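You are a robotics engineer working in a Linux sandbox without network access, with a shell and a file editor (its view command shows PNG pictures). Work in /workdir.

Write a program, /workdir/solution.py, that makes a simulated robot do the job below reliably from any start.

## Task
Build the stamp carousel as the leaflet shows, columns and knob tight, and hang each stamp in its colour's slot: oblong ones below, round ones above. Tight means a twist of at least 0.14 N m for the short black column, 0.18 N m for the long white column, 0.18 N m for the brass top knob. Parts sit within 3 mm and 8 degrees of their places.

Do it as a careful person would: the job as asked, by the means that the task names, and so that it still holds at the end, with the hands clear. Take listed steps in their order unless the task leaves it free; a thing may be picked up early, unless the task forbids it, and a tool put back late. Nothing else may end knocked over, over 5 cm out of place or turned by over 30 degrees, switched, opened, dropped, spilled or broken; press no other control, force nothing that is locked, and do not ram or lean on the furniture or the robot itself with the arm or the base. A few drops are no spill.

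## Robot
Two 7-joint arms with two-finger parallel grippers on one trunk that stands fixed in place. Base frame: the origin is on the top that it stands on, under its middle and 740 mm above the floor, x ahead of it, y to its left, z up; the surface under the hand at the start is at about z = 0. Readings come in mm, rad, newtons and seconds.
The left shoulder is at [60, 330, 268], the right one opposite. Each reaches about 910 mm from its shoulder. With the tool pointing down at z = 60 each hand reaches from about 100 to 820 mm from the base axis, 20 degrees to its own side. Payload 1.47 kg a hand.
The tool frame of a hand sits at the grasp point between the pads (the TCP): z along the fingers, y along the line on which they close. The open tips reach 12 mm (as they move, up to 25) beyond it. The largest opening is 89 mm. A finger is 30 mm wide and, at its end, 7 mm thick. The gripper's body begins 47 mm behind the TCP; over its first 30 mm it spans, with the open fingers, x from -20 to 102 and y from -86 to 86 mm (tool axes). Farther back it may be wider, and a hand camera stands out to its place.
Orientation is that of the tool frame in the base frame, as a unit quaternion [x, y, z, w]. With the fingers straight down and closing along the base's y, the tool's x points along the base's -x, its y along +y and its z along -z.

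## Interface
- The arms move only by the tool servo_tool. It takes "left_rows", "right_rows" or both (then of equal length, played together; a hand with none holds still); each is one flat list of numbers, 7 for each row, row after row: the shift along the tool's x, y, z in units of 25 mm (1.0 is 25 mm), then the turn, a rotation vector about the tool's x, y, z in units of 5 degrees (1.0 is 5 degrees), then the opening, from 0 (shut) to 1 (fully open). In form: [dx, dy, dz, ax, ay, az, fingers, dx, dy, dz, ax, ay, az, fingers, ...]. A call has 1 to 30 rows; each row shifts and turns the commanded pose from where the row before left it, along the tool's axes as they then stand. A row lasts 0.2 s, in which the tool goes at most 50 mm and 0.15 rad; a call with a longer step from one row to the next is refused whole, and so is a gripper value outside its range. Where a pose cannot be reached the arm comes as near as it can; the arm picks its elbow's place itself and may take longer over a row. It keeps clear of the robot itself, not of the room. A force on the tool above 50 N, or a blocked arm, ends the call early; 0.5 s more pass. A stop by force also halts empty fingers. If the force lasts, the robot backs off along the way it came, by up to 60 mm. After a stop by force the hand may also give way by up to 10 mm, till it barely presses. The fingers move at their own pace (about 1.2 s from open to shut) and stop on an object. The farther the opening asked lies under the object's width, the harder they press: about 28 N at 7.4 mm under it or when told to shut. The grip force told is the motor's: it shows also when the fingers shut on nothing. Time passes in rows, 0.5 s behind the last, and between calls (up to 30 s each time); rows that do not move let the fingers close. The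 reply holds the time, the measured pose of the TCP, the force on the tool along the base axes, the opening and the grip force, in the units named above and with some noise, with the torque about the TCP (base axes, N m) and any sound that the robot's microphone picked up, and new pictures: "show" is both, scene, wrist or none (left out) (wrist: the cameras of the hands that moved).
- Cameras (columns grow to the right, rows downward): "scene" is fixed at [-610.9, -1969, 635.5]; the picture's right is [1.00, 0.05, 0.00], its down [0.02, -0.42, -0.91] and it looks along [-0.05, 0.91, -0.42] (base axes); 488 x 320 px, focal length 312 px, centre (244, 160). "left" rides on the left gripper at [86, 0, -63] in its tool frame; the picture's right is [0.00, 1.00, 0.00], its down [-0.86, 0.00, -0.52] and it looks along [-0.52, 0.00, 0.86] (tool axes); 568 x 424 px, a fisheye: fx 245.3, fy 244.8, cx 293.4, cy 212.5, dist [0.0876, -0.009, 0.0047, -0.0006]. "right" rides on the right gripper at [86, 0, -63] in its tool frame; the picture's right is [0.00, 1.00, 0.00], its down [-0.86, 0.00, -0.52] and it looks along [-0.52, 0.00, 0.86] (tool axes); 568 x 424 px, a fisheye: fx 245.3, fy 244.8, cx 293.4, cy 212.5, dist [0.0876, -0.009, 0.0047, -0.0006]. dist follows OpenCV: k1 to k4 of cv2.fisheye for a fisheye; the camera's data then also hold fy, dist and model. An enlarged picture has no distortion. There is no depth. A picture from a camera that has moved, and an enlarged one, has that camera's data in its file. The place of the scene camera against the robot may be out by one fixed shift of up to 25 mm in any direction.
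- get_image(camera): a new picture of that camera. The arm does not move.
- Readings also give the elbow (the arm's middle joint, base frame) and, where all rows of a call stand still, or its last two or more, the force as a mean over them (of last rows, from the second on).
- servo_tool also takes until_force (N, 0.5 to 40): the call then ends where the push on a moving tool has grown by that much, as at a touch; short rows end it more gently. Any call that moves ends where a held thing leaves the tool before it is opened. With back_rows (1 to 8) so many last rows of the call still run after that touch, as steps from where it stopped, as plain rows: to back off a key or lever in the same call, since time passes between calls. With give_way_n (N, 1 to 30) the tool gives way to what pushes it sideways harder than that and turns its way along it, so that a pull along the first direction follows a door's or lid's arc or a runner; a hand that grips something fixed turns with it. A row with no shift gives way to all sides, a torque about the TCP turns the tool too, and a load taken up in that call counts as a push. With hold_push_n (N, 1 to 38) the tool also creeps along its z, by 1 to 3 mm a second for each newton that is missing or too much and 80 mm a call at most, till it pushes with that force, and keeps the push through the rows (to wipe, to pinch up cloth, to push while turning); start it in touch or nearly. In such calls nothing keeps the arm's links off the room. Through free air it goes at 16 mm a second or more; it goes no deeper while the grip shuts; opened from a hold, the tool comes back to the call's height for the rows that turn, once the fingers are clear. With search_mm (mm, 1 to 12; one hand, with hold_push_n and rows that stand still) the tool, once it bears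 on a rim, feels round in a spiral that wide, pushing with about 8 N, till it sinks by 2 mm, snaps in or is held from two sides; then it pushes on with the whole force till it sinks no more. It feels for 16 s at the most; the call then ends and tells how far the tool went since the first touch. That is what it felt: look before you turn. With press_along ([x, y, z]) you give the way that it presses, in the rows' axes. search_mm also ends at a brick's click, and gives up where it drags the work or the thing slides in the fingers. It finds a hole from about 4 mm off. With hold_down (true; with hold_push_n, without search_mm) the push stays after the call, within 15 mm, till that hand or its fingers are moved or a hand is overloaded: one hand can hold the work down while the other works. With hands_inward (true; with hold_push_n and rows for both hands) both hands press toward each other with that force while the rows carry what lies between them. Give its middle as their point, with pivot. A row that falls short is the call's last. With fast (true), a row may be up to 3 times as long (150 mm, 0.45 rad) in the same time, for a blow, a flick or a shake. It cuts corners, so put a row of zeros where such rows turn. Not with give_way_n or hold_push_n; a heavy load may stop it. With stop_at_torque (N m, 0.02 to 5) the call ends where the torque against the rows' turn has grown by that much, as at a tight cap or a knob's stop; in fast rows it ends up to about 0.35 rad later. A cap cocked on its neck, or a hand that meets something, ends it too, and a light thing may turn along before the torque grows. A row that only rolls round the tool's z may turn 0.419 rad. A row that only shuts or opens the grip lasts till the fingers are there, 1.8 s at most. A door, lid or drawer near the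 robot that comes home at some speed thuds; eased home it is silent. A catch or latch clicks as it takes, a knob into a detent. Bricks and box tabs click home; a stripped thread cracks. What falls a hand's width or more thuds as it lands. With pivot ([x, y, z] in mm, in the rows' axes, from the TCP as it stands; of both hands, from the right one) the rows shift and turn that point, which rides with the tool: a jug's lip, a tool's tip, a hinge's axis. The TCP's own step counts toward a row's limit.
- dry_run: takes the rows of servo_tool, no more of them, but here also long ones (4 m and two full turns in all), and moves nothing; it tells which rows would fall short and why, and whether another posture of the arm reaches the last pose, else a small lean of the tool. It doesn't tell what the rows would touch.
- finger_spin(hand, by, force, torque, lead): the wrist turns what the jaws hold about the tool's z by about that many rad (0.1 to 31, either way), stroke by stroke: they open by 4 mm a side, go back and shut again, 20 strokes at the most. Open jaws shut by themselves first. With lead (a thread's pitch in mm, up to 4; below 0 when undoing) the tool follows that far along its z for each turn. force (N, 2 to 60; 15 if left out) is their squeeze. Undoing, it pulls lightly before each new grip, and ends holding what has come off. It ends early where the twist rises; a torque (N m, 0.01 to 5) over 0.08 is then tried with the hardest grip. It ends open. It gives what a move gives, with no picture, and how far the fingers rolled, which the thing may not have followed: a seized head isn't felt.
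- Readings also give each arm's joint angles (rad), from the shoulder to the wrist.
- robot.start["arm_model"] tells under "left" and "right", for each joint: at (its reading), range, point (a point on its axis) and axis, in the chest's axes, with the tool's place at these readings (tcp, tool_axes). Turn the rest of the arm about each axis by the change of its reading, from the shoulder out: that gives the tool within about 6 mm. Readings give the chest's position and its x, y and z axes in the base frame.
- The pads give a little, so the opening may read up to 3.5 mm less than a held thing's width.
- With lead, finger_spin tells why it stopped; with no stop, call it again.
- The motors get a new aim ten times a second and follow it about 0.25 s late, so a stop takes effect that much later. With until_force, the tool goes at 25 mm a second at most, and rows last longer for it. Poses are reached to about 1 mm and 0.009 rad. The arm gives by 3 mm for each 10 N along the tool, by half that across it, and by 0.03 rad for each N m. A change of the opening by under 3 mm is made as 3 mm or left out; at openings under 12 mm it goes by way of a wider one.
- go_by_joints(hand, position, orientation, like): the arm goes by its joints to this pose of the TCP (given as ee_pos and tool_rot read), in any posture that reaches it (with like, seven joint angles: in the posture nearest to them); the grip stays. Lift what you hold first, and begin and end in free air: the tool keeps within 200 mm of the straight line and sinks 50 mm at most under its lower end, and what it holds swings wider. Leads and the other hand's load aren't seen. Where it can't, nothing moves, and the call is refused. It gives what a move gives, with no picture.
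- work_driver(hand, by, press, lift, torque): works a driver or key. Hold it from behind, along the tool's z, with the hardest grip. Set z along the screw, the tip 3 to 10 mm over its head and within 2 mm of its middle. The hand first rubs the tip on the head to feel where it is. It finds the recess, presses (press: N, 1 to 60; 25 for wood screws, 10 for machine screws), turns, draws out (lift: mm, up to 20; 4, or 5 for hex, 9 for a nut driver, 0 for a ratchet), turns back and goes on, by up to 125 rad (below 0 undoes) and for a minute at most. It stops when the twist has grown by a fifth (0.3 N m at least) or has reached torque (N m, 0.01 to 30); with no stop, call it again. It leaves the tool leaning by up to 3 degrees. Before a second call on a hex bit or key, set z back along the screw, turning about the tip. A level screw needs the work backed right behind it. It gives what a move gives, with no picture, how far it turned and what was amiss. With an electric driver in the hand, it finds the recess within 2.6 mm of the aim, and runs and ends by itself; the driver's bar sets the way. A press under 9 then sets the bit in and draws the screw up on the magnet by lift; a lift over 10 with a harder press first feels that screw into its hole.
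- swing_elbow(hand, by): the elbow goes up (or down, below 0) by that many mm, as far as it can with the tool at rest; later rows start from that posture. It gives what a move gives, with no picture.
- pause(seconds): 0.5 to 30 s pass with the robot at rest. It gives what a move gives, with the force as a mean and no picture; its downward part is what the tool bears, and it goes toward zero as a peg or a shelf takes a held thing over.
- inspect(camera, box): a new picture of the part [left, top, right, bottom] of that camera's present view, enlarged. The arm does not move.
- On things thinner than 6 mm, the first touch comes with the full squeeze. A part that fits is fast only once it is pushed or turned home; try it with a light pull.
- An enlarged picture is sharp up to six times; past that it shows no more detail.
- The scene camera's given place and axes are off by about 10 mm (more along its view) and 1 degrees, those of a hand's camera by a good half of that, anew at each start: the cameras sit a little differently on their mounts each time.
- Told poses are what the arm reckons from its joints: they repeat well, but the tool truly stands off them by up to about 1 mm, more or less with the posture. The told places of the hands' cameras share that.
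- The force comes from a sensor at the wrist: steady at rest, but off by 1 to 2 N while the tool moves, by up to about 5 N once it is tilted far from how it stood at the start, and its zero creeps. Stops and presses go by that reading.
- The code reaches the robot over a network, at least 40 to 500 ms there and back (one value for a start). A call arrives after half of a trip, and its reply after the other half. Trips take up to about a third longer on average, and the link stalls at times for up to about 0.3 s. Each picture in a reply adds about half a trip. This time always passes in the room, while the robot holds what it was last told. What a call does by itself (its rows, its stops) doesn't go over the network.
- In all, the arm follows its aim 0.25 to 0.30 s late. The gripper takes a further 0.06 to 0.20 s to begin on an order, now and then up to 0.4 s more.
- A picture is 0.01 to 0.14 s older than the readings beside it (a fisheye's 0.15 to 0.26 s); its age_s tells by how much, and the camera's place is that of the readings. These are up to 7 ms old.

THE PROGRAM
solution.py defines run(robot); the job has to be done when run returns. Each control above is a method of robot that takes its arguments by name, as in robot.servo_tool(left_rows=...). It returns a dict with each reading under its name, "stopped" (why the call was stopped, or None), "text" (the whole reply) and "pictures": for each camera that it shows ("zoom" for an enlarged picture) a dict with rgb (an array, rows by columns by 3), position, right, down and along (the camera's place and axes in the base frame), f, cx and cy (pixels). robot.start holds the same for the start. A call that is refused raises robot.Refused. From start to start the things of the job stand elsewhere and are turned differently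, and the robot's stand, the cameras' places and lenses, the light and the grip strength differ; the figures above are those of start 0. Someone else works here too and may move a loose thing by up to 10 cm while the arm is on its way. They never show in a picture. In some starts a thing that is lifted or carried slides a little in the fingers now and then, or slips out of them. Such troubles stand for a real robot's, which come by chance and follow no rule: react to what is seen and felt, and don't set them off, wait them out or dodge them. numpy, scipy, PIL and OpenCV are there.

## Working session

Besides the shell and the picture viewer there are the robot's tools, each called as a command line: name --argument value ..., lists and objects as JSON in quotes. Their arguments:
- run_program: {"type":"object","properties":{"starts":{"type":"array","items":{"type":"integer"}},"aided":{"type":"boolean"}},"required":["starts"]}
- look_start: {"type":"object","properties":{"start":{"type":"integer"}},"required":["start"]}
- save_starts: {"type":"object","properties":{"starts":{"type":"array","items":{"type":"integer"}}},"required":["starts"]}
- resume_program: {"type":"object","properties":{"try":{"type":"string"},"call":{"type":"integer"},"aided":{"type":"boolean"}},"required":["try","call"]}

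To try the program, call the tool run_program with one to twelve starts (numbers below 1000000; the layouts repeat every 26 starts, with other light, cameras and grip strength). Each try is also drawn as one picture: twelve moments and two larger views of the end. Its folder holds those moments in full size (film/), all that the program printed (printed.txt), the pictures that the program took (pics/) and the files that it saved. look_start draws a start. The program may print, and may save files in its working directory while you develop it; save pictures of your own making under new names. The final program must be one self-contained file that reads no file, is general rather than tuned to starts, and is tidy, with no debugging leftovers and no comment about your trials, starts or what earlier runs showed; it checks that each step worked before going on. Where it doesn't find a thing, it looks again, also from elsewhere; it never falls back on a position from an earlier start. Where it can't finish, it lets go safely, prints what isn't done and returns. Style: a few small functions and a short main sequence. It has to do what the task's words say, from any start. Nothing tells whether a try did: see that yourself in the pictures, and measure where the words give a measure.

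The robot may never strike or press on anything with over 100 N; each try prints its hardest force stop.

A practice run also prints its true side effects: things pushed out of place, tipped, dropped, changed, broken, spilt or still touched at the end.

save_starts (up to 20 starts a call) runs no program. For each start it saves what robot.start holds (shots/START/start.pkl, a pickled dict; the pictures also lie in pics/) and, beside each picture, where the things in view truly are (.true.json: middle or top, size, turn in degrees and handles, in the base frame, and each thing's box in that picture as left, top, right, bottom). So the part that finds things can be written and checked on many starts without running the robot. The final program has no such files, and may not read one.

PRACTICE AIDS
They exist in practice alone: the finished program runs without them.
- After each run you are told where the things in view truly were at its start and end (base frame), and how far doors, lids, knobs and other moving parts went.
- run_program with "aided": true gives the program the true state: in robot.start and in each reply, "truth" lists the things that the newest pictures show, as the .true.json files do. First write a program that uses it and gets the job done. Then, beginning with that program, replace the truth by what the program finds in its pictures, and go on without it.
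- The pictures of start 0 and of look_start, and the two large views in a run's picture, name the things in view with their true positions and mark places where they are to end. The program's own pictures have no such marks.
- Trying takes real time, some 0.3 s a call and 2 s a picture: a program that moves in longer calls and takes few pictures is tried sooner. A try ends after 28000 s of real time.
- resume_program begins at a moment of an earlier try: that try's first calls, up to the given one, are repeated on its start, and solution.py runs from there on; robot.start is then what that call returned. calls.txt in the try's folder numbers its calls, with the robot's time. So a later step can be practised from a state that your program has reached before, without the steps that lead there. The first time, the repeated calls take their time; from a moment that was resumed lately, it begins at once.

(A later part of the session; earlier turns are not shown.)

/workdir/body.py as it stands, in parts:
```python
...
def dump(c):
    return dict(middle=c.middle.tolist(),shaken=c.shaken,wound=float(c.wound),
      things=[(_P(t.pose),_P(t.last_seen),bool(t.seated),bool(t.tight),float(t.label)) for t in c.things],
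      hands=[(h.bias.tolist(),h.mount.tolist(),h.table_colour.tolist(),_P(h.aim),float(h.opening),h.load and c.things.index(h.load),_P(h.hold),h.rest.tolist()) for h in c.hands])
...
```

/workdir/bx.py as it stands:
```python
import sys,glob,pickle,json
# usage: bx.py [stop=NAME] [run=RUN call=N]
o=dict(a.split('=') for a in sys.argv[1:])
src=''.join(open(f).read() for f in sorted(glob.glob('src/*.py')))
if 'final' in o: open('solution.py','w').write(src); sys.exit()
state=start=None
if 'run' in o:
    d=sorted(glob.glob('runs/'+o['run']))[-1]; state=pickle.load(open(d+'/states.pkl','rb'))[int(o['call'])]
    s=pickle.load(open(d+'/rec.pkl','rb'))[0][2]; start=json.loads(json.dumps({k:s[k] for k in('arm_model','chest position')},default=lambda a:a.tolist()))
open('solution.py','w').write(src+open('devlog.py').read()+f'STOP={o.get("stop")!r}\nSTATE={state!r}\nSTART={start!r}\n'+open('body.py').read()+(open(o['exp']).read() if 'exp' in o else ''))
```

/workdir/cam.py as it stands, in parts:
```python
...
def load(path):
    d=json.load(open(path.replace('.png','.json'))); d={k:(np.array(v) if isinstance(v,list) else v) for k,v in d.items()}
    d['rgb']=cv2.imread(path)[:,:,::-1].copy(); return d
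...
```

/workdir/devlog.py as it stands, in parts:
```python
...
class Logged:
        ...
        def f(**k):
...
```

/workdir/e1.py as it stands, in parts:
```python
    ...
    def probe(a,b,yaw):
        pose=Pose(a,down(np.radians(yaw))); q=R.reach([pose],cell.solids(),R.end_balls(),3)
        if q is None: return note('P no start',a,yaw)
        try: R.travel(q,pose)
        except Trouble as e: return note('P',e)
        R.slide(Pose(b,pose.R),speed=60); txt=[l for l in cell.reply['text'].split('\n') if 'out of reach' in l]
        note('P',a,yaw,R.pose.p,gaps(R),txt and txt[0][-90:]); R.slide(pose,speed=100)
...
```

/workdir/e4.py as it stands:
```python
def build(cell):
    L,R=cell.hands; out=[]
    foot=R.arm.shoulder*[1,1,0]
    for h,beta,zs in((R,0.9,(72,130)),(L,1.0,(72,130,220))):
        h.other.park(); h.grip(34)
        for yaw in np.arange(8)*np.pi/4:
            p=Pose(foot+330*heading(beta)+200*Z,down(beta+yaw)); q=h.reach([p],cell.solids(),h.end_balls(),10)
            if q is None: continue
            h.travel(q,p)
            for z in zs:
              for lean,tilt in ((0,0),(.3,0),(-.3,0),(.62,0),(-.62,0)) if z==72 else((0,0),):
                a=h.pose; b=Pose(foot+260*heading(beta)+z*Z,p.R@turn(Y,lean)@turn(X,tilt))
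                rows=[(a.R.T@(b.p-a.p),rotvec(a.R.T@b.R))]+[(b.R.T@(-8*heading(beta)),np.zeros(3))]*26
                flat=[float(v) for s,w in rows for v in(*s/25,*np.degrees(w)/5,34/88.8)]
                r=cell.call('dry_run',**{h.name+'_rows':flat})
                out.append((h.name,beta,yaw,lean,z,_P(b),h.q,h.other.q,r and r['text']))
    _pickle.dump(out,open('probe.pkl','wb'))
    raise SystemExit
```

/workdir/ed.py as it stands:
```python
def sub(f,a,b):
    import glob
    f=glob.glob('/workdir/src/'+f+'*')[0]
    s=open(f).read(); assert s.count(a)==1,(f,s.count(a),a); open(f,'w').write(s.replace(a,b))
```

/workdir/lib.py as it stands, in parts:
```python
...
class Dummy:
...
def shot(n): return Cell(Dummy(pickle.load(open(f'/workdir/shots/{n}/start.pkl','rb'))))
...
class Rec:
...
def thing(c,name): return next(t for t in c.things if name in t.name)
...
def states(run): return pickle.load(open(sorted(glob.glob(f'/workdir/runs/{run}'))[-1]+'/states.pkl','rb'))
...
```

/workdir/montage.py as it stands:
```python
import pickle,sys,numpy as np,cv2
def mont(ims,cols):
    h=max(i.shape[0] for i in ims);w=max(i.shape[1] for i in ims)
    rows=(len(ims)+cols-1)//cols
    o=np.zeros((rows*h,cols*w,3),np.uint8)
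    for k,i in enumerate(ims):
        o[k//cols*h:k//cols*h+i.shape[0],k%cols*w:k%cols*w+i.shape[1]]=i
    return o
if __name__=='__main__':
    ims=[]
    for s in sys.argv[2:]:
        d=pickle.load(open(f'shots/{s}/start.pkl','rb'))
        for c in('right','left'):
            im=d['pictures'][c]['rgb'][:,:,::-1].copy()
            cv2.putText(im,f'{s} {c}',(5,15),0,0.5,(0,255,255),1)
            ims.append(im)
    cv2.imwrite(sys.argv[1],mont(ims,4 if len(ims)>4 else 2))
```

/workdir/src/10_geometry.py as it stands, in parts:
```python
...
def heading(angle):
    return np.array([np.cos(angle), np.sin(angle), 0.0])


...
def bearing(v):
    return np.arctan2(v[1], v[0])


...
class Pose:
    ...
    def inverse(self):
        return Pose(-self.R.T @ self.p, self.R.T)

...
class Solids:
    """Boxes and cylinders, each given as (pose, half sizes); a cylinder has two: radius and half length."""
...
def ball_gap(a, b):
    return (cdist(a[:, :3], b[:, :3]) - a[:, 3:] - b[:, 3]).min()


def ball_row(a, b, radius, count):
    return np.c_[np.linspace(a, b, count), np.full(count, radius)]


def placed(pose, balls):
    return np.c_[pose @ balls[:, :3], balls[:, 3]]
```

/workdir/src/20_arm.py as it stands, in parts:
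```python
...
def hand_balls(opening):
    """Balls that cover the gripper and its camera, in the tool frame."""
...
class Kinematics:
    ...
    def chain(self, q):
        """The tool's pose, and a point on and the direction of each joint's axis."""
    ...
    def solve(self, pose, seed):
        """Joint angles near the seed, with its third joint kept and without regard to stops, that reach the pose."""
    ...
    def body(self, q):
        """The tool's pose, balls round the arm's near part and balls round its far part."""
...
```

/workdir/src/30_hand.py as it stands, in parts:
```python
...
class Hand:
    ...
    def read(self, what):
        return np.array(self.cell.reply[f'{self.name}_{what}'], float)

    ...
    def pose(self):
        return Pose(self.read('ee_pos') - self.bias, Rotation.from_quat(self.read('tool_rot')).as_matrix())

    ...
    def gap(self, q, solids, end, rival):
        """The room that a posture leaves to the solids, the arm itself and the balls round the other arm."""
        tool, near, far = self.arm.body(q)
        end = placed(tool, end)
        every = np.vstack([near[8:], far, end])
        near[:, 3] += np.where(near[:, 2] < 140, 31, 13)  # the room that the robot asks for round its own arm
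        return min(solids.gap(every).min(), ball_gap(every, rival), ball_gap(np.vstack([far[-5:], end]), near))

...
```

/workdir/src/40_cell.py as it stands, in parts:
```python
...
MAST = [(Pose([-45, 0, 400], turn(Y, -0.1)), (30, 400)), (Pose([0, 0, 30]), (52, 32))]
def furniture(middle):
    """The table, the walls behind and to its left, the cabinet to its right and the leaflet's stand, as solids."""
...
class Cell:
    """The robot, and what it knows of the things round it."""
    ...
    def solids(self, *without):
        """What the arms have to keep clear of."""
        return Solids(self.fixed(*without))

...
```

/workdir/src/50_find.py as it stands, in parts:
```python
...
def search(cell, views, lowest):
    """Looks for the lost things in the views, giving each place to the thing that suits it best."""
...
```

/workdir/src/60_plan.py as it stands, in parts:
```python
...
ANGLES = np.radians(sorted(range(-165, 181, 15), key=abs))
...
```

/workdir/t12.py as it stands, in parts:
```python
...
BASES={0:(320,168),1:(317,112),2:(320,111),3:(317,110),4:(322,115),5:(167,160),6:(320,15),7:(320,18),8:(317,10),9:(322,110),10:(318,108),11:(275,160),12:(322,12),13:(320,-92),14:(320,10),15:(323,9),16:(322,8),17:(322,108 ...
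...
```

resume_program --try "034_start26" --call 57

```text
start 26: the program ran to its end; ended at 180 s after 124 calls; force stops 0; side effects: none; picture: runs/038_start26/film.png
truly, at the start (base frame, mm): large slotted disc middle [194.0, 517.0, 8.0], turned -128.0 degrees; red oblong stamp middle [79.0, 60.0, 33.0], turned -107.0 degrees; orange oblong stamp middle [349.0, -295.0, 33.0], turned -59.0 degrees; yellow oblong stamp middle [367.0, -161.0, 33.0], turned 12.0 degrees; green oblong stamp middle [427.0, 137.0, 33.0], turned 111.0 degrees; teal oblong stamp middle [129.0, -18.0, 33.0], turned 89.0 degrees; blue oblong stamp middle [422.0, -30.0, 33.0], turned 171.0 degrees; purple oblong stamp middle [484.0, 156.0, 33.0], turned 71.0 degrees; black oblong stamp middle [360.0, -6.0, 33.0], turned 145.0 degrees; small slotted disc middle [515.0, 570.0, 8.0], turned -177.0 degrees; red round stamp middle [418.0, 49.0, 33.0], turned 71.0 degrees; white round stamp middle [451.0, -136.0, 33.0], turned 93.0 degrees; green round stamp middle [254.0, -218.0, 33.0], turned 131.0 degrees; blue round stamp middle [139.0, 100.0, 33.0], turned 73.0 degrees; short black column middle [479.0, 285.0, 13.0], turned 100.0 degrees; long white column middle [398.0, 315.0, 13.0], turned -74.0 degrees
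truly, at the end (base frame, mm): large slotted disc middle [194.0, 517.0, 8.0], turned -128.0 degrees; red oblong stamp middle [79.0, 60.0, 33.0], turned -107.0 degrees; orange oblong stamp middle [349.0, -295.0, 33.0], turned -59.0 degrees; yellow oblong stamp middle [367.0, -161.0, 33.0], turned 12.0 degrees; green oblong stamp middle [427.0, 137.0, 33.0], turned 111.0 degrees; teal oblong stamp middle [129.0, -18.0, 33.0], turned 89.0 degrees; blue oblong stamp middle [422.0, -30.0, 33.0], turned 171.0 degrees; purple oblong stamp middle [484.0, 156.0, 33.0], turned 71.0 degrees; black oblong stamp middle [360.0, -6.0, 33.0], turned 145.0 degrees; small slotted disc middle [515.0, 570.0, 8.0], turned -177.0 degrees; red round stamp middle [418.0, 49.0, 33.0], turned 71.0 degrees; white round stamp middle [451.0, -136.0, 33.0], turned 93.0 degrees; green round stamp middle [254.0, -218.0, 33.0], turned 131.0 degrees; yellow round stamp middle [97.0, -235.0, 33.0], turned -36.0 degrees; blue round stamp middle [139.0, 100.0, 33.0], turned 73.0 degrees; black round stamp middle [238.0, -161.0, 33.0], turned -39.0 degrees
```

```bash
cd /workdir && python3 -c "
import pickle
o=pickle.load(open('runs/038_start26/probe.pkl','rb')); print(len(o))
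for x in (o[0],o[3],o[60]): print(x[:5],x[-1][:700])"
```

```text
104
('right', 0.9, np.float64(0.0), 0, 72) right hand would fall short: row 15, 16, 17, 18, 19, 20, 21, 22, 23, 24, 25, 26, 27 (row 15: joint 2, 4 at its end (1 is at the shoulder); short by 9.0 mm and 0.0 rad; no clear posture reaches the last pose from here)
('right', 0.9, np.float64(0.0), 0.62, 72) right hand would fall short: row 1, 2, 3, 4, 5, 6, 7, 8, 9, 10, 11, 12, 13, 14, 15, 16, 17, 18, 19, 20, 21, 22, 23, 24, 25, 26, 27 (row 1: joint 4 at its end (1 is at the shoulder); short by 39.0 mm and 0.157 rad; no clear posture reaches the last pose from here)
('left', 1.0, np.float64(0.7853981633974483), 0, 130) left hand would fall short: row 15, 16, 17, 18, 19, 20, 21, 22, 23, 24, 25, 26, 27 (row 15: the arm would meet the other arm; short by 5.0 mm and 0.0 rad; no clear posture reaches the last pose from here)
```

```bash
cd /workdir; cat > t43.py <<'E'
from lib import *
import re
c=Cell(Dummy(Rec('034_start26').start)); o=pickle.load(open('runs/038_start26/probe.pkl','rb')); D=[]
for name,beta,yaw,lean,z,b,q,qo,text in o:
    m=re.search(r'\(row (\d+): (.*?); short by ([\d.]+) mm',text or '')
    if not m: print(name,yaw,lean,z,text[:80]); continue
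    k,why,s=int(m[1]),m[2],float(m[3])
    if k==1 or 'meet' not in why: D.append(None); os.environ.get('V') and print(name[0],round(np.degrees(yaw)),lean,z,'r>',260-8*(k-1)+s,why[:22]); continue
    h=c.hands[name=='right']; r=260-8*(k-1)+s; P=Pose(b[0],np.array(b[1]))-(260-r)*heading(beta); q1=h.arm.solve(P,q)
    if q1 is None: continue
    D.append((name,yaw,lean,z,r,P,q1,qo))
    tool,near,far=h.arm.body(q1); tgt=near if name=='right' else c.hands[1].arm.body(qo)[1]
    e=np.vstack([far[-5:],placed(tool,hand_balls(34))]); G=cdist(e[:,:3],tgt[:,:3])-e[:,3:]-tgt[:,3]; i,j=np.unravel_index(G.argmin(),G.shape)
    print(name[0],round(np.degrees(yaw)),lean,z,'r',r,why[-9:],'gap',round(G.min()),(tool.inverse()@e[i,:3]).round(),j)
pickle.dump([(d[:5],d[5].p,d[5].R,d[6],d[7]) for d in D if d],open('v/probe.pkl','wb'))
E
python3 t43.py
```

```text
r 0 -0.3 72 r 100.0 ot's body gap 13 [-46.   6. -90.] 3
r 0 -0.62 72 r 104.0 ot's body gap 28 [-11. -21.  20.] 1
r 0 0 130 r 129.0 ot's body gap 13 [-46.  -6. -90.] 4
r 45 -0.3 72 r 110.0 ot's body gap 4 [ -52.  -69. -247.] 7
r 45 0.62 72 r 247.0 ot's body gap -8 [   1.  -86. -247.] 5
r 45 -0.62 72 r 114.0 ot's body gap 27 [-11. -21.  20.] 1
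r 45 0 130 r 120.0 ot's body gap 13 [ -24.  -82. -247.] 7
r 90 0.62 72 r 133.0 ot's body gap 17 [ -0. -54. -49.] 2
r 90 -0.62 72 r 125.0 ot's body gap 10 [ -0. -54. -49.] 2
r 90 0 130 r 132.0 ot's body gap 10 [ -0. -54. -49.] 3
r 135 0.3 72 r 113.0 ot's body gap 2 [ 86.  -4. -72.] 3
r 135 0.62 72 r 113.0 ot's body gap 15 [ 86.  -4. -72.] 3
r 135 -0.62 72 r 249.0 ot's body gap -7 [  -2.  -86. -247.] 5
r 135 0 130 r 125.0 ot's body gap 8 [ 84.  -0. -88.] 7
r 180 0 72 r 203.0 ot's body gap 25 [  85.  -14. -247.] 7
r 180 0.3 72 r 146.0 ot's body gap 8 [ 86.   4. -72.] 3
r 180 0.62 72 r 105.0 ot's body gap 0 [ 86.   4. -72.] 3
r 180 0 130 r 172.0 ot's body gap 11 [ 86.  -4. -72.] 4
r 225 0.3 72 r 132.0 ot's body gap 18 [ 86.   4. -72.] 3
r 225 -0.3 72 r 236.0 ot's body gap 5 [  57.   65. -247.] 6
r 225 0.62 72 r 113.0 ot's body gap 15 [ 86.   4. -72.] 3
r 225 0 130 r 121.0 ot's body gap 6 [ 84.  -0. -88.] 6
r 270 0.62 72 r 124.0 ot's body gap 9 [  0.  54. -49.] 2
r 270 -0.62 72 r 133.0 ot's body gap 17 [  0.  54. -49.] 2
r 270 0 130 r 144.0 ot's body gap 22 [  0.  54. -49.] 3
r 315 -0.3 72 r 111.0 ot's body gap 6 [ -54.   67. -247.] 6
r 315 -0.62 72 r 113.0 ot's body gap 26 [-11.  21.  20.] 1
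r 315 0 130 r 121.0 ot's body gap 14 [ -83.   23. -247.] 7
l 0 0 72 r 141.0 other arm gap 9 [  -0.    0. -213.] 7
l 0 0.3 72 r 203.0 other arm gap 5 [  -0.    0. -250.] 7
l 0 -0.3 72 r 97.0 ot's body gap 10 [-46.  -6. -90.] 3
l 0 -0.62 72 r 102.0 ot's body gap 26 [-11.  21.  20.] 1
l 0 0 130 r 157.0 other arm gap 14 [ -46.   -6. -106.] 7
l 0 0 220 r 139.0 other arm gap 4 [-46.  -6. -90.] 7
l 45 0 72 r 144.0 other arm gap 11 [  -0.    0. -213.] 7
l 45 0.3 72 r 158.0 other arm gap 5 [  -0.    0. -213.] 7
l 45 -0.3 72 r 118.0 other arm gap 21 [  -0.    0. -175.] 7
l 45 0.62 72 r 177.0 other arm gap -7 [  77.  -37. -247.] 7
l 45 -0.62 72 r 112.0 other arm gap 25 [-11. -21.  20.] 1
l 45 0 130 r 153.0 other arm gap 11 [  -0.  -15. -140.] 7
l 45 0 220 r 175.0 other arm gap 33 [ -0. -54. -49.] 7
l 90 0 72 r 142.0 other arm gap 9 [  -0.    0. -213.] 7
l 90 0.3 72 r 133.0 ot's body gap 13 [ -0. -54. -49.] 2
l 90 -0.3 72 r 157.0 other arm gap 25 [  -0.    0. -213.] 7
l 90 0.62 72 r 132.0 ot's body gap 16 [ -0. -54. -49.] 2
l 90 -0.62 72 r 126.0 other arm gap 11 [ -0. -54. -49.] 2
l 90 0 130 r 154.0 other arm gap 10 [  -0.  -15. -140.] 7
l 90 0 220 r 163.0 other arm gap 10 [ -0. -54. -49.] 7
l 135 0 72 r 143.0 other arm gap 10 [  -0.    0. -213.] 7
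l 135 0.3 72 r 111.0 ot's body gap 0 [ 86.  -4. -72.] 3
l 135 -0.3 72 r 202.0 other arm gap 22 [  -0.    0. -213.] 7
l 135 0.62 72 r 111.0 ot's body gap 13 [ 86.  -4. -72.] 3
l 135 -0.62 72 r 247.0 other arm gap 30 [  -0.    0. -250.] 7
l 135 0 130 r 180.0 other arm gap 28 [ 84.   0. -88.] 7
l 135 0 220 r 193.0 other arm gap 24 [ 86.  -4. -72.] 7
l 180 0 72 r 174.0 ot's body gap 13 [ 86.  -4. -72.] 2
l 180 0.3 72 r 142.0 ot's body gap 5 [ 86.  -4. -72.] 3
l 180 -0.3 72 r 204.0 other arm gap 6 [  -0.    0. -250.] 7
l 180 0.62 72 r 103.0 other arm gap -2 [ 86.  -4. -72.] 3
l 180 0 130 r 173.0 other arm gap 2 [ 84.   0. -88.] 7
l 180 0 220 r 191.0 other arm gap -1 [ 86.   4. -72.] 7
l 225 0 72 r 155.0 other arm gap 22 [  -0.    0. -213.] 7
l 225 0.3 72 r 118.0 other arm gap 6 [ 86.   4. -72.] 3
l 225 -0.3 72 r 159.0 other arm gap 5 [  -0.    0. -213.] 7
l 225 0.62 72 r 111.0 other arm gap 13 [ 86.   4. -72.] 3
l 225 -0.62 72 r 169.0 other arm gap -11 [ -78.   36. -247.] 7
l 225 0 130 r 154.0 other arm gap 12 [  -0.   15. -140.] 7
l 225 0 220 r 173.0 other arm gap 31 [ -0.  54. -49.] 7
l 270 0 72 r 142.0 other arm gap 9 [  -0.    0. -213.] 7
l 270 0.3 72 r 166.0 other arm gap 33 [  -0.    0. -213.] 7
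l 270 -0.3 72 r 133.0 ot's body gap 13 [ -0.  54. -49.] 2
l 270 0.62 72 r 126.0 other arm gap 11 [ -0.  54. -49.] 2
l 270 -0.62 72 r 132.0 ot's body gap 16 [ -0.  54. -49.] 2
l 270 0 130 r 151.0 other arm gap 8 [  -0.   15. -140.] 7
l 270 0 220 r 163.0 other arm gap 10 [ -0.  54. -49.] 7
l 315 0 72 r 143.0 other arm gap 10 [  -0.    0. -213.] 7
l 315 0.3 72 r 203.0 other arm gap 23 [  -0.    0. -213.] 7
l 315 -0.3 72 r 109.0 ot's body gap 23 [-46.   6. -90.] 3
l 315 0.62 72 r 248.0 other arm gap 31 [  -0.    0. -250.] 7
l 315 -0.62 72 r 112.0 ot's body gap 25 [-11.  21.  20.] 1
l 315 0 130 r 164.0 other arm gap 26 [ -46.    6. -106.] 7
l 315 0 220 r 147.0 other arm gap 15 [-46.   6. -90.] 7
```

```bash
cd /workdir && python3 - <<'E'
s=open('e4.py').read()
s=s.replace("foot=R.arm.shoulder","foot=L.arm.shoulder").replace("((R,0.9,(72,130)),(L,1.0,(72,130,220)))","[(R,b,(71,130,220,300)) for b in(-1.4,-.95,-.5)]")
open('e4.py','w').write(s)
E
python3 bx.py run=034_start26 call=57 exp=e4.py
```

```text
(no output)
```

resume_program --try "034_start26" --call 57

```text
start 26: the program ran to its end; ended at 193 s after 123 calls; force stops 0; side effects: none; picture: runs/039_start26/film.png
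truly, at the start (base frame, mm): large slotted disc middle [194.0, 517.0, 8.0], turned -128.0 degrees; red oblong stamp middle [79.0, 60.0, 33.0], turned -107.0 degrees; orange oblong stamp middle [349.0, -295.0, 33.0], turned -59.0 degrees; yellow oblong stamp middle [367.0, -161.0, 33.0], turned 12.0 degrees; green oblong stamp middle [427.0, 137.0, 33.0], turned 111.0 degrees; teal oblong stamp middle [129.0, -18.0, 33.0], turned 89.0 degrees; blue oblong stamp middle [422.0, -30.0, 33.0], turned 171.0 degrees; purple oblong stamp middle [484.0, 156.0, 33.0], turned 71.0 degrees; black oblong stamp middle [360.0, -6.0, 33.0], turned 145.0 degrees; small slotted disc middle [515.0, 570.0, 8.0], turned -177.0 degrees; red round stamp middle [418.0, 49.0, 33.0], turned 71.0 degrees; white round stamp middle [451.0, -136.0, 33.0], turned 93.0 degrees; green round stamp middle [254.0, -218.0, 33.0], turned 131.0 degrees; blue round stamp middle [139.0, 100.0, 33.0], turned 73.0 degrees; short black column middle [479.0, 285.0, 13.0], turned 100.0 degrees; long white column middle [398.0, 315.0, 13.0], turned -74.0 degrees
truly, at the end (base frame, mm): large slotted disc middle [194.0, 517.0, 8.0], turned -128.0 degrees; red oblong stamp middle [79.0, 60.0, 33.0], turned -107.0 degrees; orange oblong stamp middle [349.0, -295.0, 33.0], turned -59.0 degrees; yellow oblong stamp middle [367.0, -161.0, 33.0], turned 12.0 degrees; green oblong stamp middle [427.0, 137.0, 33.0], turned 111.0 degrees; teal oblong stamp middle [129.0, -18.0, 33.0], turned 89.0 degrees; blue oblong stamp middle [422.0, -30.0, 33.0], turned 171.0 degrees; purple oblong stamp middle [484.0, 156.0, 33.0], turned 71.0 degrees; black oblong stamp middle [360.0, -6.0, 33.0], turned 145.0 degrees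; small slotted disc middle [515.0, 570.0, 8.0], turned -177.0 degrees; red round stamp middle [418.0, 49.0, 33.0], turned 71.0 degrees; green round stamp middle [254.0, -218.0, 33.0], turned 131.0 degrees; yellow round stamp middle [97.0, -235.0, 33.0], turned -36.0 degrees; blue round stamp middle [139.0, 100.0, 33.0], turned 73.0 degrees; short black column middle [479.0, 285.0, 13.0], turned 100.0 degrees; long white column middle [398.0, 315.0, 13.0], turned -74.0 degrees
```

```bash
cd /workdir && cat > t44.py <<'E'
from lib import *
import re
c=Cell(Dummy(Rec('034_start26').start)); D=[]
for run,tg in(('038',1),('039',0)):
  for name,beta,yaw,lean,z,b,q,qo,text in pickle.load(open(f'runs/{run}_start26/probe.pkl','rb')):
    m=re.search(r'\(row (\d+): (.*?); short by ([\d.]+) mm',text or '')
    if not m or m[1]=='1' or 'meet' not in m[2]: continue
    k,s=int(m[1]),float(m[3]); h=c.hands[name=='right']; r=260-8*(k-1)+s; P=Pose(b[0],np.array(b[1]))-(260-r)*heading(beta); q1=h.arm.solve(P,q)
    if q1 is None: continue
    tool,near,far=h.arm.body(q1); own=h is c.hands[tg]; T=c.hands[tg].arm; qt=q1 if own else qo
    e=np.vstack([far[-5:],placed(tool,hand_balls(34))]); D.append((own,tg,e,T,qt,round(np.degrees(yaw)),lean,z,beta,r))
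def gaps(f):
    o=[]
    for own,tg,e,T,qt,*_ in D:
        t=f(T,qt); G=cdist(e[:,:3],t[:,:3])-e[:,3:]-t[:,3]; o.append((G.min(),np.unravel_index(G.argmin(),G.shape)[1]))
    return np.array(o)
if __name__=='__main__':
    g=gaps(lambda T,q:T.body(q)[1]); own=np.array([d[0] for d in D]); tg=np.array([d[1] for d in D])
    for t in(0,1):
      for j in range(12):
        k=(g[:,1]==j)&(tg==t)
        if k.any(): print(t,j,k.sum(),np.percentile(g[k,0],[0,20,50,80,100]))
    for b in(-1.4,-.95,-.5): print(b,[[round(g[i,0]) for i,d in enumerate(D) if d[8]==b and d[7]==z] for z in(71,130,220,300)])
    print(D[-1][4],D[-1][3].chain(D[-1][4])[2][1])
E
python3 t44.py
```

```text
0 2 3 [18.8 21.5 25.6 34.5 40.4]
0 6 58 [18.4 32.3 39.3 48.3 69.9]
0 8 3 [66.2 66.2 66.4 71.4 74.7]
0 9 20 [ 2.8 43.1 46.2 54.6 69.8]
0 10 11 [26.5 33.9 47.  52.1 54.6]
1 1 6 [25.3 25.3 26.2 27.2 28.1]
1 2 11 [ 8.8 10.6 12.7 16.2 17.1]
1 3 17 [-1.7  2.1 10.3 15.2 22.9]
1 4 2 [11.1 11.6 12.2 12.8 13.2]
1 5 2 [-8.4 -8.  -7.5 -6.9 -6.5]
1 6 3 [5.3 5.4 5.6 5.9 6.1]
1 7 41 [-11.1   5.5  11.4  24.8  33.5]
-1.4 [[55, 55, 55, 55, 40, 55, 55, 55], [44, 44, 48, 43, 30, 43, 43, 44], [52, 47, 46, 50, 33, 47, 43], [34, 26, 55, 37, 38, 3, 55, 32]]
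-0.95 [[44, 45, 44, 45, 26, 45, 44, 45], [35, 39, 48, 34, 18, 39, 35, 40], [54, 51, 43, 28, 55, 66, 42, 51], [70, 61, 67, 70, 66, 50, 67, 75]]
-0.5 [[31, 32, 42, 33, 19, 32, 34, 32], [36, 34, 32, 36, 27, 32, 30, 32], [39, 47, 40, 29, 37, 48, 40, 40], [41, 39, 38, 49, 36, 66, 38, 48]]
[-1.  -0.8 -0.   2.3 -0.   1.6  0. ] [-0.8  0.6  0. ]
```

```bash
cd /workdir && cat > t45.py <<'E'
from t44 import *
from scipy.optimize import minimize
C=[(T.chain(q)) for _,_,_,T,q,*_ in D]
def near(ch,x):
    tool,points,axes=ch; s=points[1]; a=axes[1]
    foot=ball_row(s*[1,1,0]+30*Z,s,x[0],6); foot[:2,3]=x[1]
    return np.vstack([foot,ball_row(s-x[2]*a,s+x[3]*a,x[4],2),ball_row(x[9]*s+(1-x[9])*points[2]-x[5]*a,points[2]-x[6]*a,x[7],4)])
def G(x): return np.array([ball_gap(d[2],near(ch,x)) for d,ch in zip(D,C)])
def cost(x):
    g=G(x)-12; return (np.where(g>0,2,1)*np.log1p((g/6)**2)).sum()+((x-x0)**2/S**2).sum()
x0=np.array([55,66,70,45,56,30,0,58,0,.7]); S=np.array([5,5,30,20,20,40,30,20,1,.2])
x=minimize(cost,x0,method='Powell').x; print(x.round(2).tolist()); g=G(x); own=np.array([d[0] for d in D]); tg=np.array([d[1] for d in D])
for k in(own,~own&(tg==1),tg==0): print(k.sum(),np.percentile(g[k],[0,10,25,50,75,90,100]))
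print([(round(g[i]),*D[i][5:9]) for i in np.argsort(-g)[:12]])
E
python3 t45.py; python3 -c "
from lib import *
c=Cell(Dummy(Rec('034_start26').start)); h=c.hands[0]; t,p,a=h.arm.chain(np.zeros(7)); print(p,a,t.p,h.arm.limits)"
```

```text
[54.45, 67.59, 90.98, 78.07, 41.65, 60.32, -40.55, 59.06, -0.0, 0.67]
28 [-7.9  1.7  8.6 12.2 13.9 16.5 27.1]
54 [-1.1  4.4  7.8  9.6 12.7 16.6 21.7]
95 [-20.5   1.7   7.5  10.2  13.1  18.5  30.3]
[(30, 180, 0, 220, -0.95), (27, 180, 0, 72, 0.9), (23, 90, 0, 130, -0.95), (23, 270, 0, 130, 0.9), (22, 45, 0, 220, 1.0), (22, 225, 0, 220, -0.5), (21, 135, 0, 220, -1.4), (20, 45, 0, 220, -0.5), (20, 225, 0, 220, 1.0), (19, 135, 0, 300, -0.5), (19, 90, 0, 220, -0.95), (19, 315, 0, 130, 1.0)]
[[  60.   330.1  268. ]
 [  60.   330.1  268. ]
 [  60.   330.   561.1]
 [ 112.5  330.1  561. ]
 [  34.9  330.1  903.4]
 [  34.9  330.1  903.4]
 [ -41.2  330.  1000.4]] [[ 0.  0. -1.]
 [ 0.  1.  0.]
 [-0. -0. -1.]
 [-0.  1.  0.]
 [ 0.  0. -1.]
 [-0.  1.  0.]
 [ 0.  0. -1.]] [ -41.2  330.  1150.2] [[-3.1  3.1]
 [-2.   2.1]
 [-3.1  3.1]
 [-0.1  3.2]
 [-3.1  3.1]
 [-1.7  3.1]
 [-3.1  3.1]]
```

```bash
cd /workdir && cat >> t45.py <<'E'
def near(ch,x):
    tool,points,axes=ch; s=points[1]; a=axes[1]
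    foot=ball_row(s*[1,1,0]+30*Z,s,55,6); foot[:2,3]=67
    return np.vstack([foot,ball_row(s-88*a,s+72*a,45,4),ball_row(.67*s+.33*points[2]-55*a,points[2],59,4)])
g=G(0)
for k in(own,~own&(tg==1),tg==0): print(k.sum(),np.percentile(g[k],[0,10,25,50,75,90,100]))
E
python3 t45.py | tail -3; head -3 runs/034_start39/log.txt | cut -c1-420; python3 - <<'E'
from lib import *
r=Rec('034_start39')
for k in(0,1):
    s=r.rec[k][2]; print([s['left_'+w] for w in('ee_pos','joint angles','elbow')])
for n in range(26):
    s=pickle.load(open(f'shots/{n}/start.pkl','rb')); print(n,np.round(s['left_ee_pos']),np.round(s['left_elbow']),np.round(s['left_joint angles'][:4],1),np.round(s['right_ee_pos']),np.round(s['right_elbow']))
E
```

```text
28 [-8.4  1.2  8.  11.6 14.2 16.8 26.5]
54 [-1.7  4.5  6.5  9.9 12.4 17.  22.6]
95 [-26.6   1.1   6.   11.5  17.3  19.   29.8]
1 3.9 servo_tool L {n: 11,d: [220.5,178.6,-115.0],o: 89} p[290.8,142.4,358.3] F[-0.3,-0.1,0.0] T[0.02,-0.05,0.01] w88.7 the left forearm leant on something, up to 35 N hardest press of base, trunk or arm so far: 34 N stops so far: 1 stopped in row 11 (left hand): the arm was blocked (forearm on something outside); the commanded pose is now the measured one
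2 5.5 servo_tool R {n: 5,d: [2.2,110.3,-57.3],o: 89} p[66.3,-619.3,360.6] F[0.1,-0.1,0.6] T[0.02,0.02,0.0] w88.7 hardest press of base, trunk or arm so far: 34 N stops so far: 1
4  get_image L  pic1
[[506.6, -30.3, 245.0], [0.524, 0.349, 0.188, 1.546, -0.068, 1.253, -2.417], [184.1, 247.0, 526.2]]
[[290.8, 142.4, 358.3], [0.422, -0.627, 0.176, 2.215, 0.103, 1.536, -2.58], [-62.1, 374.9, 536.0]]
0 [379. 376. 290.] [-13. 207. 529.] [-0.8 -0.6  0.5  2.3] [390.  39. 322.] [ 106. -280.  558.]
1 [395. 242. 334.] [ -3. 393. 552.] [ 0.6 -0.5 -0.3  2.2] [ 484. -128.  280.] [  99. -311.  562.]
2 [417. 202. 293.] [ 27. 375. 560.] [ 0.7 -0.4 -0.3  2.2] [ 444. -132.  243.] [  78. -336.  565.]
3 [349. 177. 334.] [ 21. 447. 539.] [ 1.1 -0.6 -0.4  2.2] [ 450. -106.  281.] [  82. -317.  565.]
4 [479. 299. 262.] [ 80. 446. 541.] [ 1.3 -0.5 -1.1  2.1] [ 434. -161.  283.] [  90. -414.  552.]
5 [434. 468. 303.] [ 44. 293. 563.] [-0.7 -0.3  0.3  2.1] [390. -34. 277.] [  73. -315.  565.]
6 [388.  58. 285.] [ 57. 327. 566.] [ 0.6 -0.2  0.1  2.1] [ 426. -322.  276.] [  20. -190.  527.]
7 [378. 103. 306.] [ 38. 362. 563.] [ 0.8 -0.3 -0.1  2.1] [ 412. -340.  304.] [   7. -206.  533.]
8 [389.  42. 296.] [ 64. 318. 565.] [ 0.6 -0.1  0.1  2. ] [ 373. -275.  321.] [  32. -519.  496.]
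9 [386. 397. 334.] [ 10. 202. 532.] [-1.  -0.6  0.6  2.2] [458. -68. 259.] [ 105. -301.  561.]
10 [432. 309. 274.] [ 21. 421. 549.] [ 0.8 -0.5 -0.7  2.3] [390. -36. 327.] [  69. -318.  565.]
11 [420. 484. 305.] [ 31. 308. 563.] [-0.5 -0.3  0.1  2.1] [503.  13. 318.] [ 178. -262.  533.]
12 [462.  13. 336.] [132. 281. 553.] [0.5 0.1 0.2 1.6] [ 227. -694.  310.] [  75. -295.  563.]
13 [498.  -9. 321.] [173. 267. 536.] [0.4 0.3 0.4 1.4] [  68. -730.  276.] [  54. -306.  565.]
14 [430. 170. 262.] [ 50. 355. 565.] [ 0.7 -0.2 -0.2  2.2] [ 594. -286.  238.] [ 207. -465.  489.]
15 [380.  92. 302.] [ 44. 354. 564.] [ 0.8 -0.3 -0.1  2.1] [ 416. -202.  321.] [  77. -458.  536.]
16 [456.  79. 245.] [101. 304. 562.] [ 0.5 -0.   0.1  2. ] [ 497. -248.  244.] [ 100. -387.  558.]
17 [465. 264. 240.] [ 95. 474. 526.] [ 1.5 -0.6 -1.1  2.2] [ 450. -107.  247.] [  85. -314.  564.]
18 [403. 376. 282.] [ -5. 251. 547.] [-0.7 -0.5  0.4  2.3] [462. -25. 322.] [ 124. -286.  555.]
19 [398. 236. 298.] [  1. 393. 553.] [ 0.6 -0.5 -0.3  2.3] [ 440. -141.  240.] [  96. -381.  559.]
20 [421. 192. 297.] [ 33. 370. 562.] [ 0.7 -0.3 -0.3  2.2] [ 435. -157.  288.] [  91. -410.  553.]
21 [433. 312. 284.] [ 47. 493. 517.] [ 1.2 -0.7 -0.9  2.2] [ 371. -123.  318.] [  48. -402.  557.]
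22 [433. 165. 285.] [ 51. 354. 565.] [ 0.7 -0.2 -0.2  2.1] [ 464. -260.  254.] [  76. -433.  547.]
23 [454.  93. 271.] [ 90. 311. 564.] [ 0.5 -0.1  0.   2. ] [ 398. -237.  310.] [  57. -491.  518.]
24 [462.   4. 276.] [137. 280. 551.] [0.4 0.1 0.3 1.7] [ 106. -728.  314.] [  55. -303.  564.]
25 [427. 404. 314.] [ 19. 278. 558.] [-0.6 -0.4  0.4  2.1] [462.  -2. 344.] [ 137. -276.  550.]
```

```bash
cd /workdir && grep -l "leant\|hardest press" runs/*/log.txt; cat > t46.py <<'E'
from lib import *
import re
for d in sorted(glob.glob('runs/0[23]*')):
    if not os.path.exists(d+'/states.pkl'): continue
    rec=pickle.load(open(d+'/rec.pkl','rb')); S=[v for k,v in states(d[5:]).items() if isinstance(k,int)]
    if not S or 'arm_model' not in rec[0][2]: continue
    c=Cell(Dummy(rec[0][2])); c.middle=np.array(S[0]['middle']); n=0; lo=[]; F=furniture(c.middle)
    for name,args,rep in rec[1:]:
        if isinstance(rep,str): continue
        n+=1
        if 'left_ee_pos' not in rep: continue
        c.reply=rep
        for h in c.hands:
            if h.name+'_rows' in args or args.get('hand')==h.name:
                tool,near,far=h.arm.body(h.q); b=np.vstack([near[8:],far]); g=np.array([Solids([f]).gap(b) for f in F[1:4]+MAST[:1]]); k,j=np.unravel_index(g.argmin(),g.shape)
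                if 'leant' in rep['text']: print(d[5:],n,'LEANT',round(g.min()),k,j,h.q.round(2).tolist(),re.findall(r'the \w+ \w+ leant.*? N',rep['text']))
                else: lo.append((round(g.min()),int(k),int(j),n))
    print(d[5:],sorted(lo)[:2])
E
python3 t46.py
```

```text
runs/032_start34/log.txt
runs/034_start39/log.txt
022_start6 [(30, 3, 5, 35), (43, 3, 3, 36)]
023_start7 [(52, 2, 13, 47), (53, 2, 13, 140)]
024_start7 [(85, 1, 3, 1), (125, 1, 5, 5)]
026_start33 [(30, 2, 11, 431), (32, 2, 11, 769)]
027_start33 [(27, 1, 5, 254), (53, 2, 11, 402)]
028_start33 [(195, 3, 12, 1), (213, 3, 8, 2)]
029_start32 [(54, 2, 15, 47), (59, 1, 5, 1)]
030_start32 [(83, 1, 15, 62), (83, 2, 13, 222)]
031_start32 [(158, 1, 5, 1), (164, 1, 3, 2)]
032_start34 150 LEANT 24 1 5 [0.65, -0.87, -0.95, 3.06, -0.74, 0.56, 0.24] ['the left forearm leant on something, up to 92 N']
032_start34 151 LEANT 37 1 5 [0.61, -0.83, -0.89, 3.07, -0.66, 0.52, 0.19] ['the left forearm leant on something, up to 38 N']
032_start34 [(26, 1, 3, 140), (29, 1, 5, 152)]
033_start31 [(11, 2, 11, 247), (11, 2, 11, 248)]
033_start34 [(14, 2, 11, 234), (14, 2, 11, 237)]
033_start35 [(12, 3, 11, 685), (15, 3, 11, 677)]
034_start26 [(36, 2, 11, 5), (36, 2, 11, 58)]
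034_start31 [(7, 2, 4, 430), (8, 2, 4, 427)]
034_start36 [(40, 3, 3, 6), (51, 2, 11, 5)]
034_start37 [(30, 3, 11, 131), (30, 3, 11, 132)]
034_start39 1 LEANT 34 1 5 [0.42, -0.63, 0.18, 2.22, 0.1, 1.54, -2.58] ['the left forearm leant on something, up to 35 N']
034_start39 [(24, 1, 3, 615), (28, 1, 3, 607)]
034_start47 [(23, 3, 13, 312), (24, 3, 13, 308)]
```

```bash
cd /workdir && python3 - <<'E'
from ed import sub
sub('20',"""        near = [ball_row(shoulder * [1, 1, 0] + 30 * Z, shoulder, 55, 6),
                ball_row(shoulder - 45 * axes[1], shoulder + 45 * axes[1], 56, 2),
                ball_row(0.7 * shoulder + 0.3 * points[2], points[2], 58, 4)]
        far = [ball_row(elbow - 45 * axes[3], elbow + 45 * axes[3], 56, 2),""",
"""        foot = shoulder * [1, 1, 0]
        near = [ball_row(foot + 30 * Z, foot + 78 * Z, 67, 2), ball_row(foot + 125 * Z, shoulder, 55, 4),
                ball_row(shoulder - 88 * axes[1], shoulder + 72 * axes[1], 45, 4),
                ball_row(0.67 * shoulder + 0.33 * points[2] - 55 * axes[1], points[2], 59, 4)]
        far = [ball_row(elbow - 45 * axes[3], elbow + 85 * axes[3], 56, 3),""")
sub('30',"""        every = np.vstack([near[8:], far, end])
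        near[:, 3] += np.where(near[:, 2] < 140, 31, 13)  # the room that the robot asks for round its own arm
        return min(solids.gap(every).min(), ball_gap(every, rival), ball_gap(np.vstack([far[-5:], end]), near))""",
"""        every = np.vstack([near[-4:], far, end])
        return min(solids.gap(every).min(), ball_gap(every, rival), ball_gap(np.vstack([far[-5:], end]), near) - BERTH)""")
sub('30',"""        \"\"\"The balls that the other arm has to keep out of; the robot asks for room round the links.\"\"\"""","""        \"\"\"The balls that the other arm has to keep out of.\"\"\"""")
sub('30',"np.vstack([near + [0, 0, 0, 35], far + [0, 0, 0, 20], end])","np.vstack([near + [0, 0, 0, BERTH], far + [0, 0, 0, BERTH + 7], end])")
sub('30',"STILL = np","BERTH = 13  # the room that the robot asks for round its links\nSTILL = np")
sub('60',"""        for lean, angle in product(leans, ANGLES):
            aside = 14 * np.sin(lean)  # brings the thing toward the fingers' lower corners
            point = pose @ [0, 0, kind.tips + (15 - abs(aside)) * abs(np.sin(lean))]
""","""        for shallow, lean, angle in product((1, 0)[:1 + thing.hangs], leans, ANGLES):
            aside = shallow * 14 * np.sin(lean)  # brings the thing toward the fingers' lower corners
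            point = pose @ [0, 0, kind.tips + shallow * (15 - abs(aside)) * abs(np.sin(lean))]
""")
E
sed -i 's/near\[8:\]/near[-4:]/' lib.py
cat > t47.py <<'E'
from t12 import *
for lo,rad in((-9,290),(-.2,330),(0,290),(0,330)):
  o=[]
  for n in sorted(int(d) for d in os.listdir('shots')):
    c=shot(n); c.middle=np.array([*BASES[n%26],0.]); S=c.solids()
    for h in c.hands:
        foot=h.arm.shoulder*[1,1,0]; b=bearing(h.pose.p-foot)
        if h.side>0: b=max(b,lo)
        goal=foot+rad*heading(b)+360*Z; q=h.q; g=[]
        for s in np.linspace(0,1,8):
            q2=h.arm.solve(Pose(h.pose.p+s*(goal-h.pose.p),h.pose.R),q)
            if q2 is None: g.append(-99); break
            q=q2; tool,near,far=h.arm.body(q); g.append(S.gap(np.vstack([near[-4:],far,placed(tool,hand_balls(88))])).min())
        o.append((round(min(g[1:])),round(g[0]),n,h.name[0]))
  print(lo,rad,sorted(o)[:9])
E
python3 t47.py
```

```text
-9 290 [(-99, -9, 47, 'l'), (-99, 17, 14, 'r'), (-99, 35, 109, 'l'), (-99, 46, 23, 'r'), (-99, 46, 49, 'r'), (-99, 57, 48, 'r'), (-99, 65, 6, 'r'), (-99, 74, 29, 'r'), (-99, 77, 161, 'l')]
-0.2 330 [(-99, -9, 47, 'l'), (-99, 17, 14, 'r'), (-99, 46, 49, 'r'), (-99, 65, 6, 'r'), (-99, 74, 29, 'r'), (-99, 83, 22, 'r'), (-99, 89, 45, 'l'), (-99, 90, 4, 'r'), (-99, 94, 20, 'r')]
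0 290 [(-99, -9, 47, 'l'), (-99, 17, 14, 'r'), (-99, 35, 109, 'l'), (-99, 46, 23, 'r'), (-99, 46, 49, 'r'), (-99, 57, 48, 'r'), (-99, 65, 6, 'r'), (-99, 74, 29, 'r'), (-99, 77, 161, 'l')]
0 330 [(-99, -9, 47, 'l'), (-99, 17, 14, 'r'), (-99, 46, 49, 'r'), (-99, 65, 6, 'r'), (-99, 74, 29, 'r'), (-99, 83, 22, 'r'), (-99, 89, 45, 'l'), (-99, 90, 4, 'r'), (-99, 94, 20, 'r')]
```

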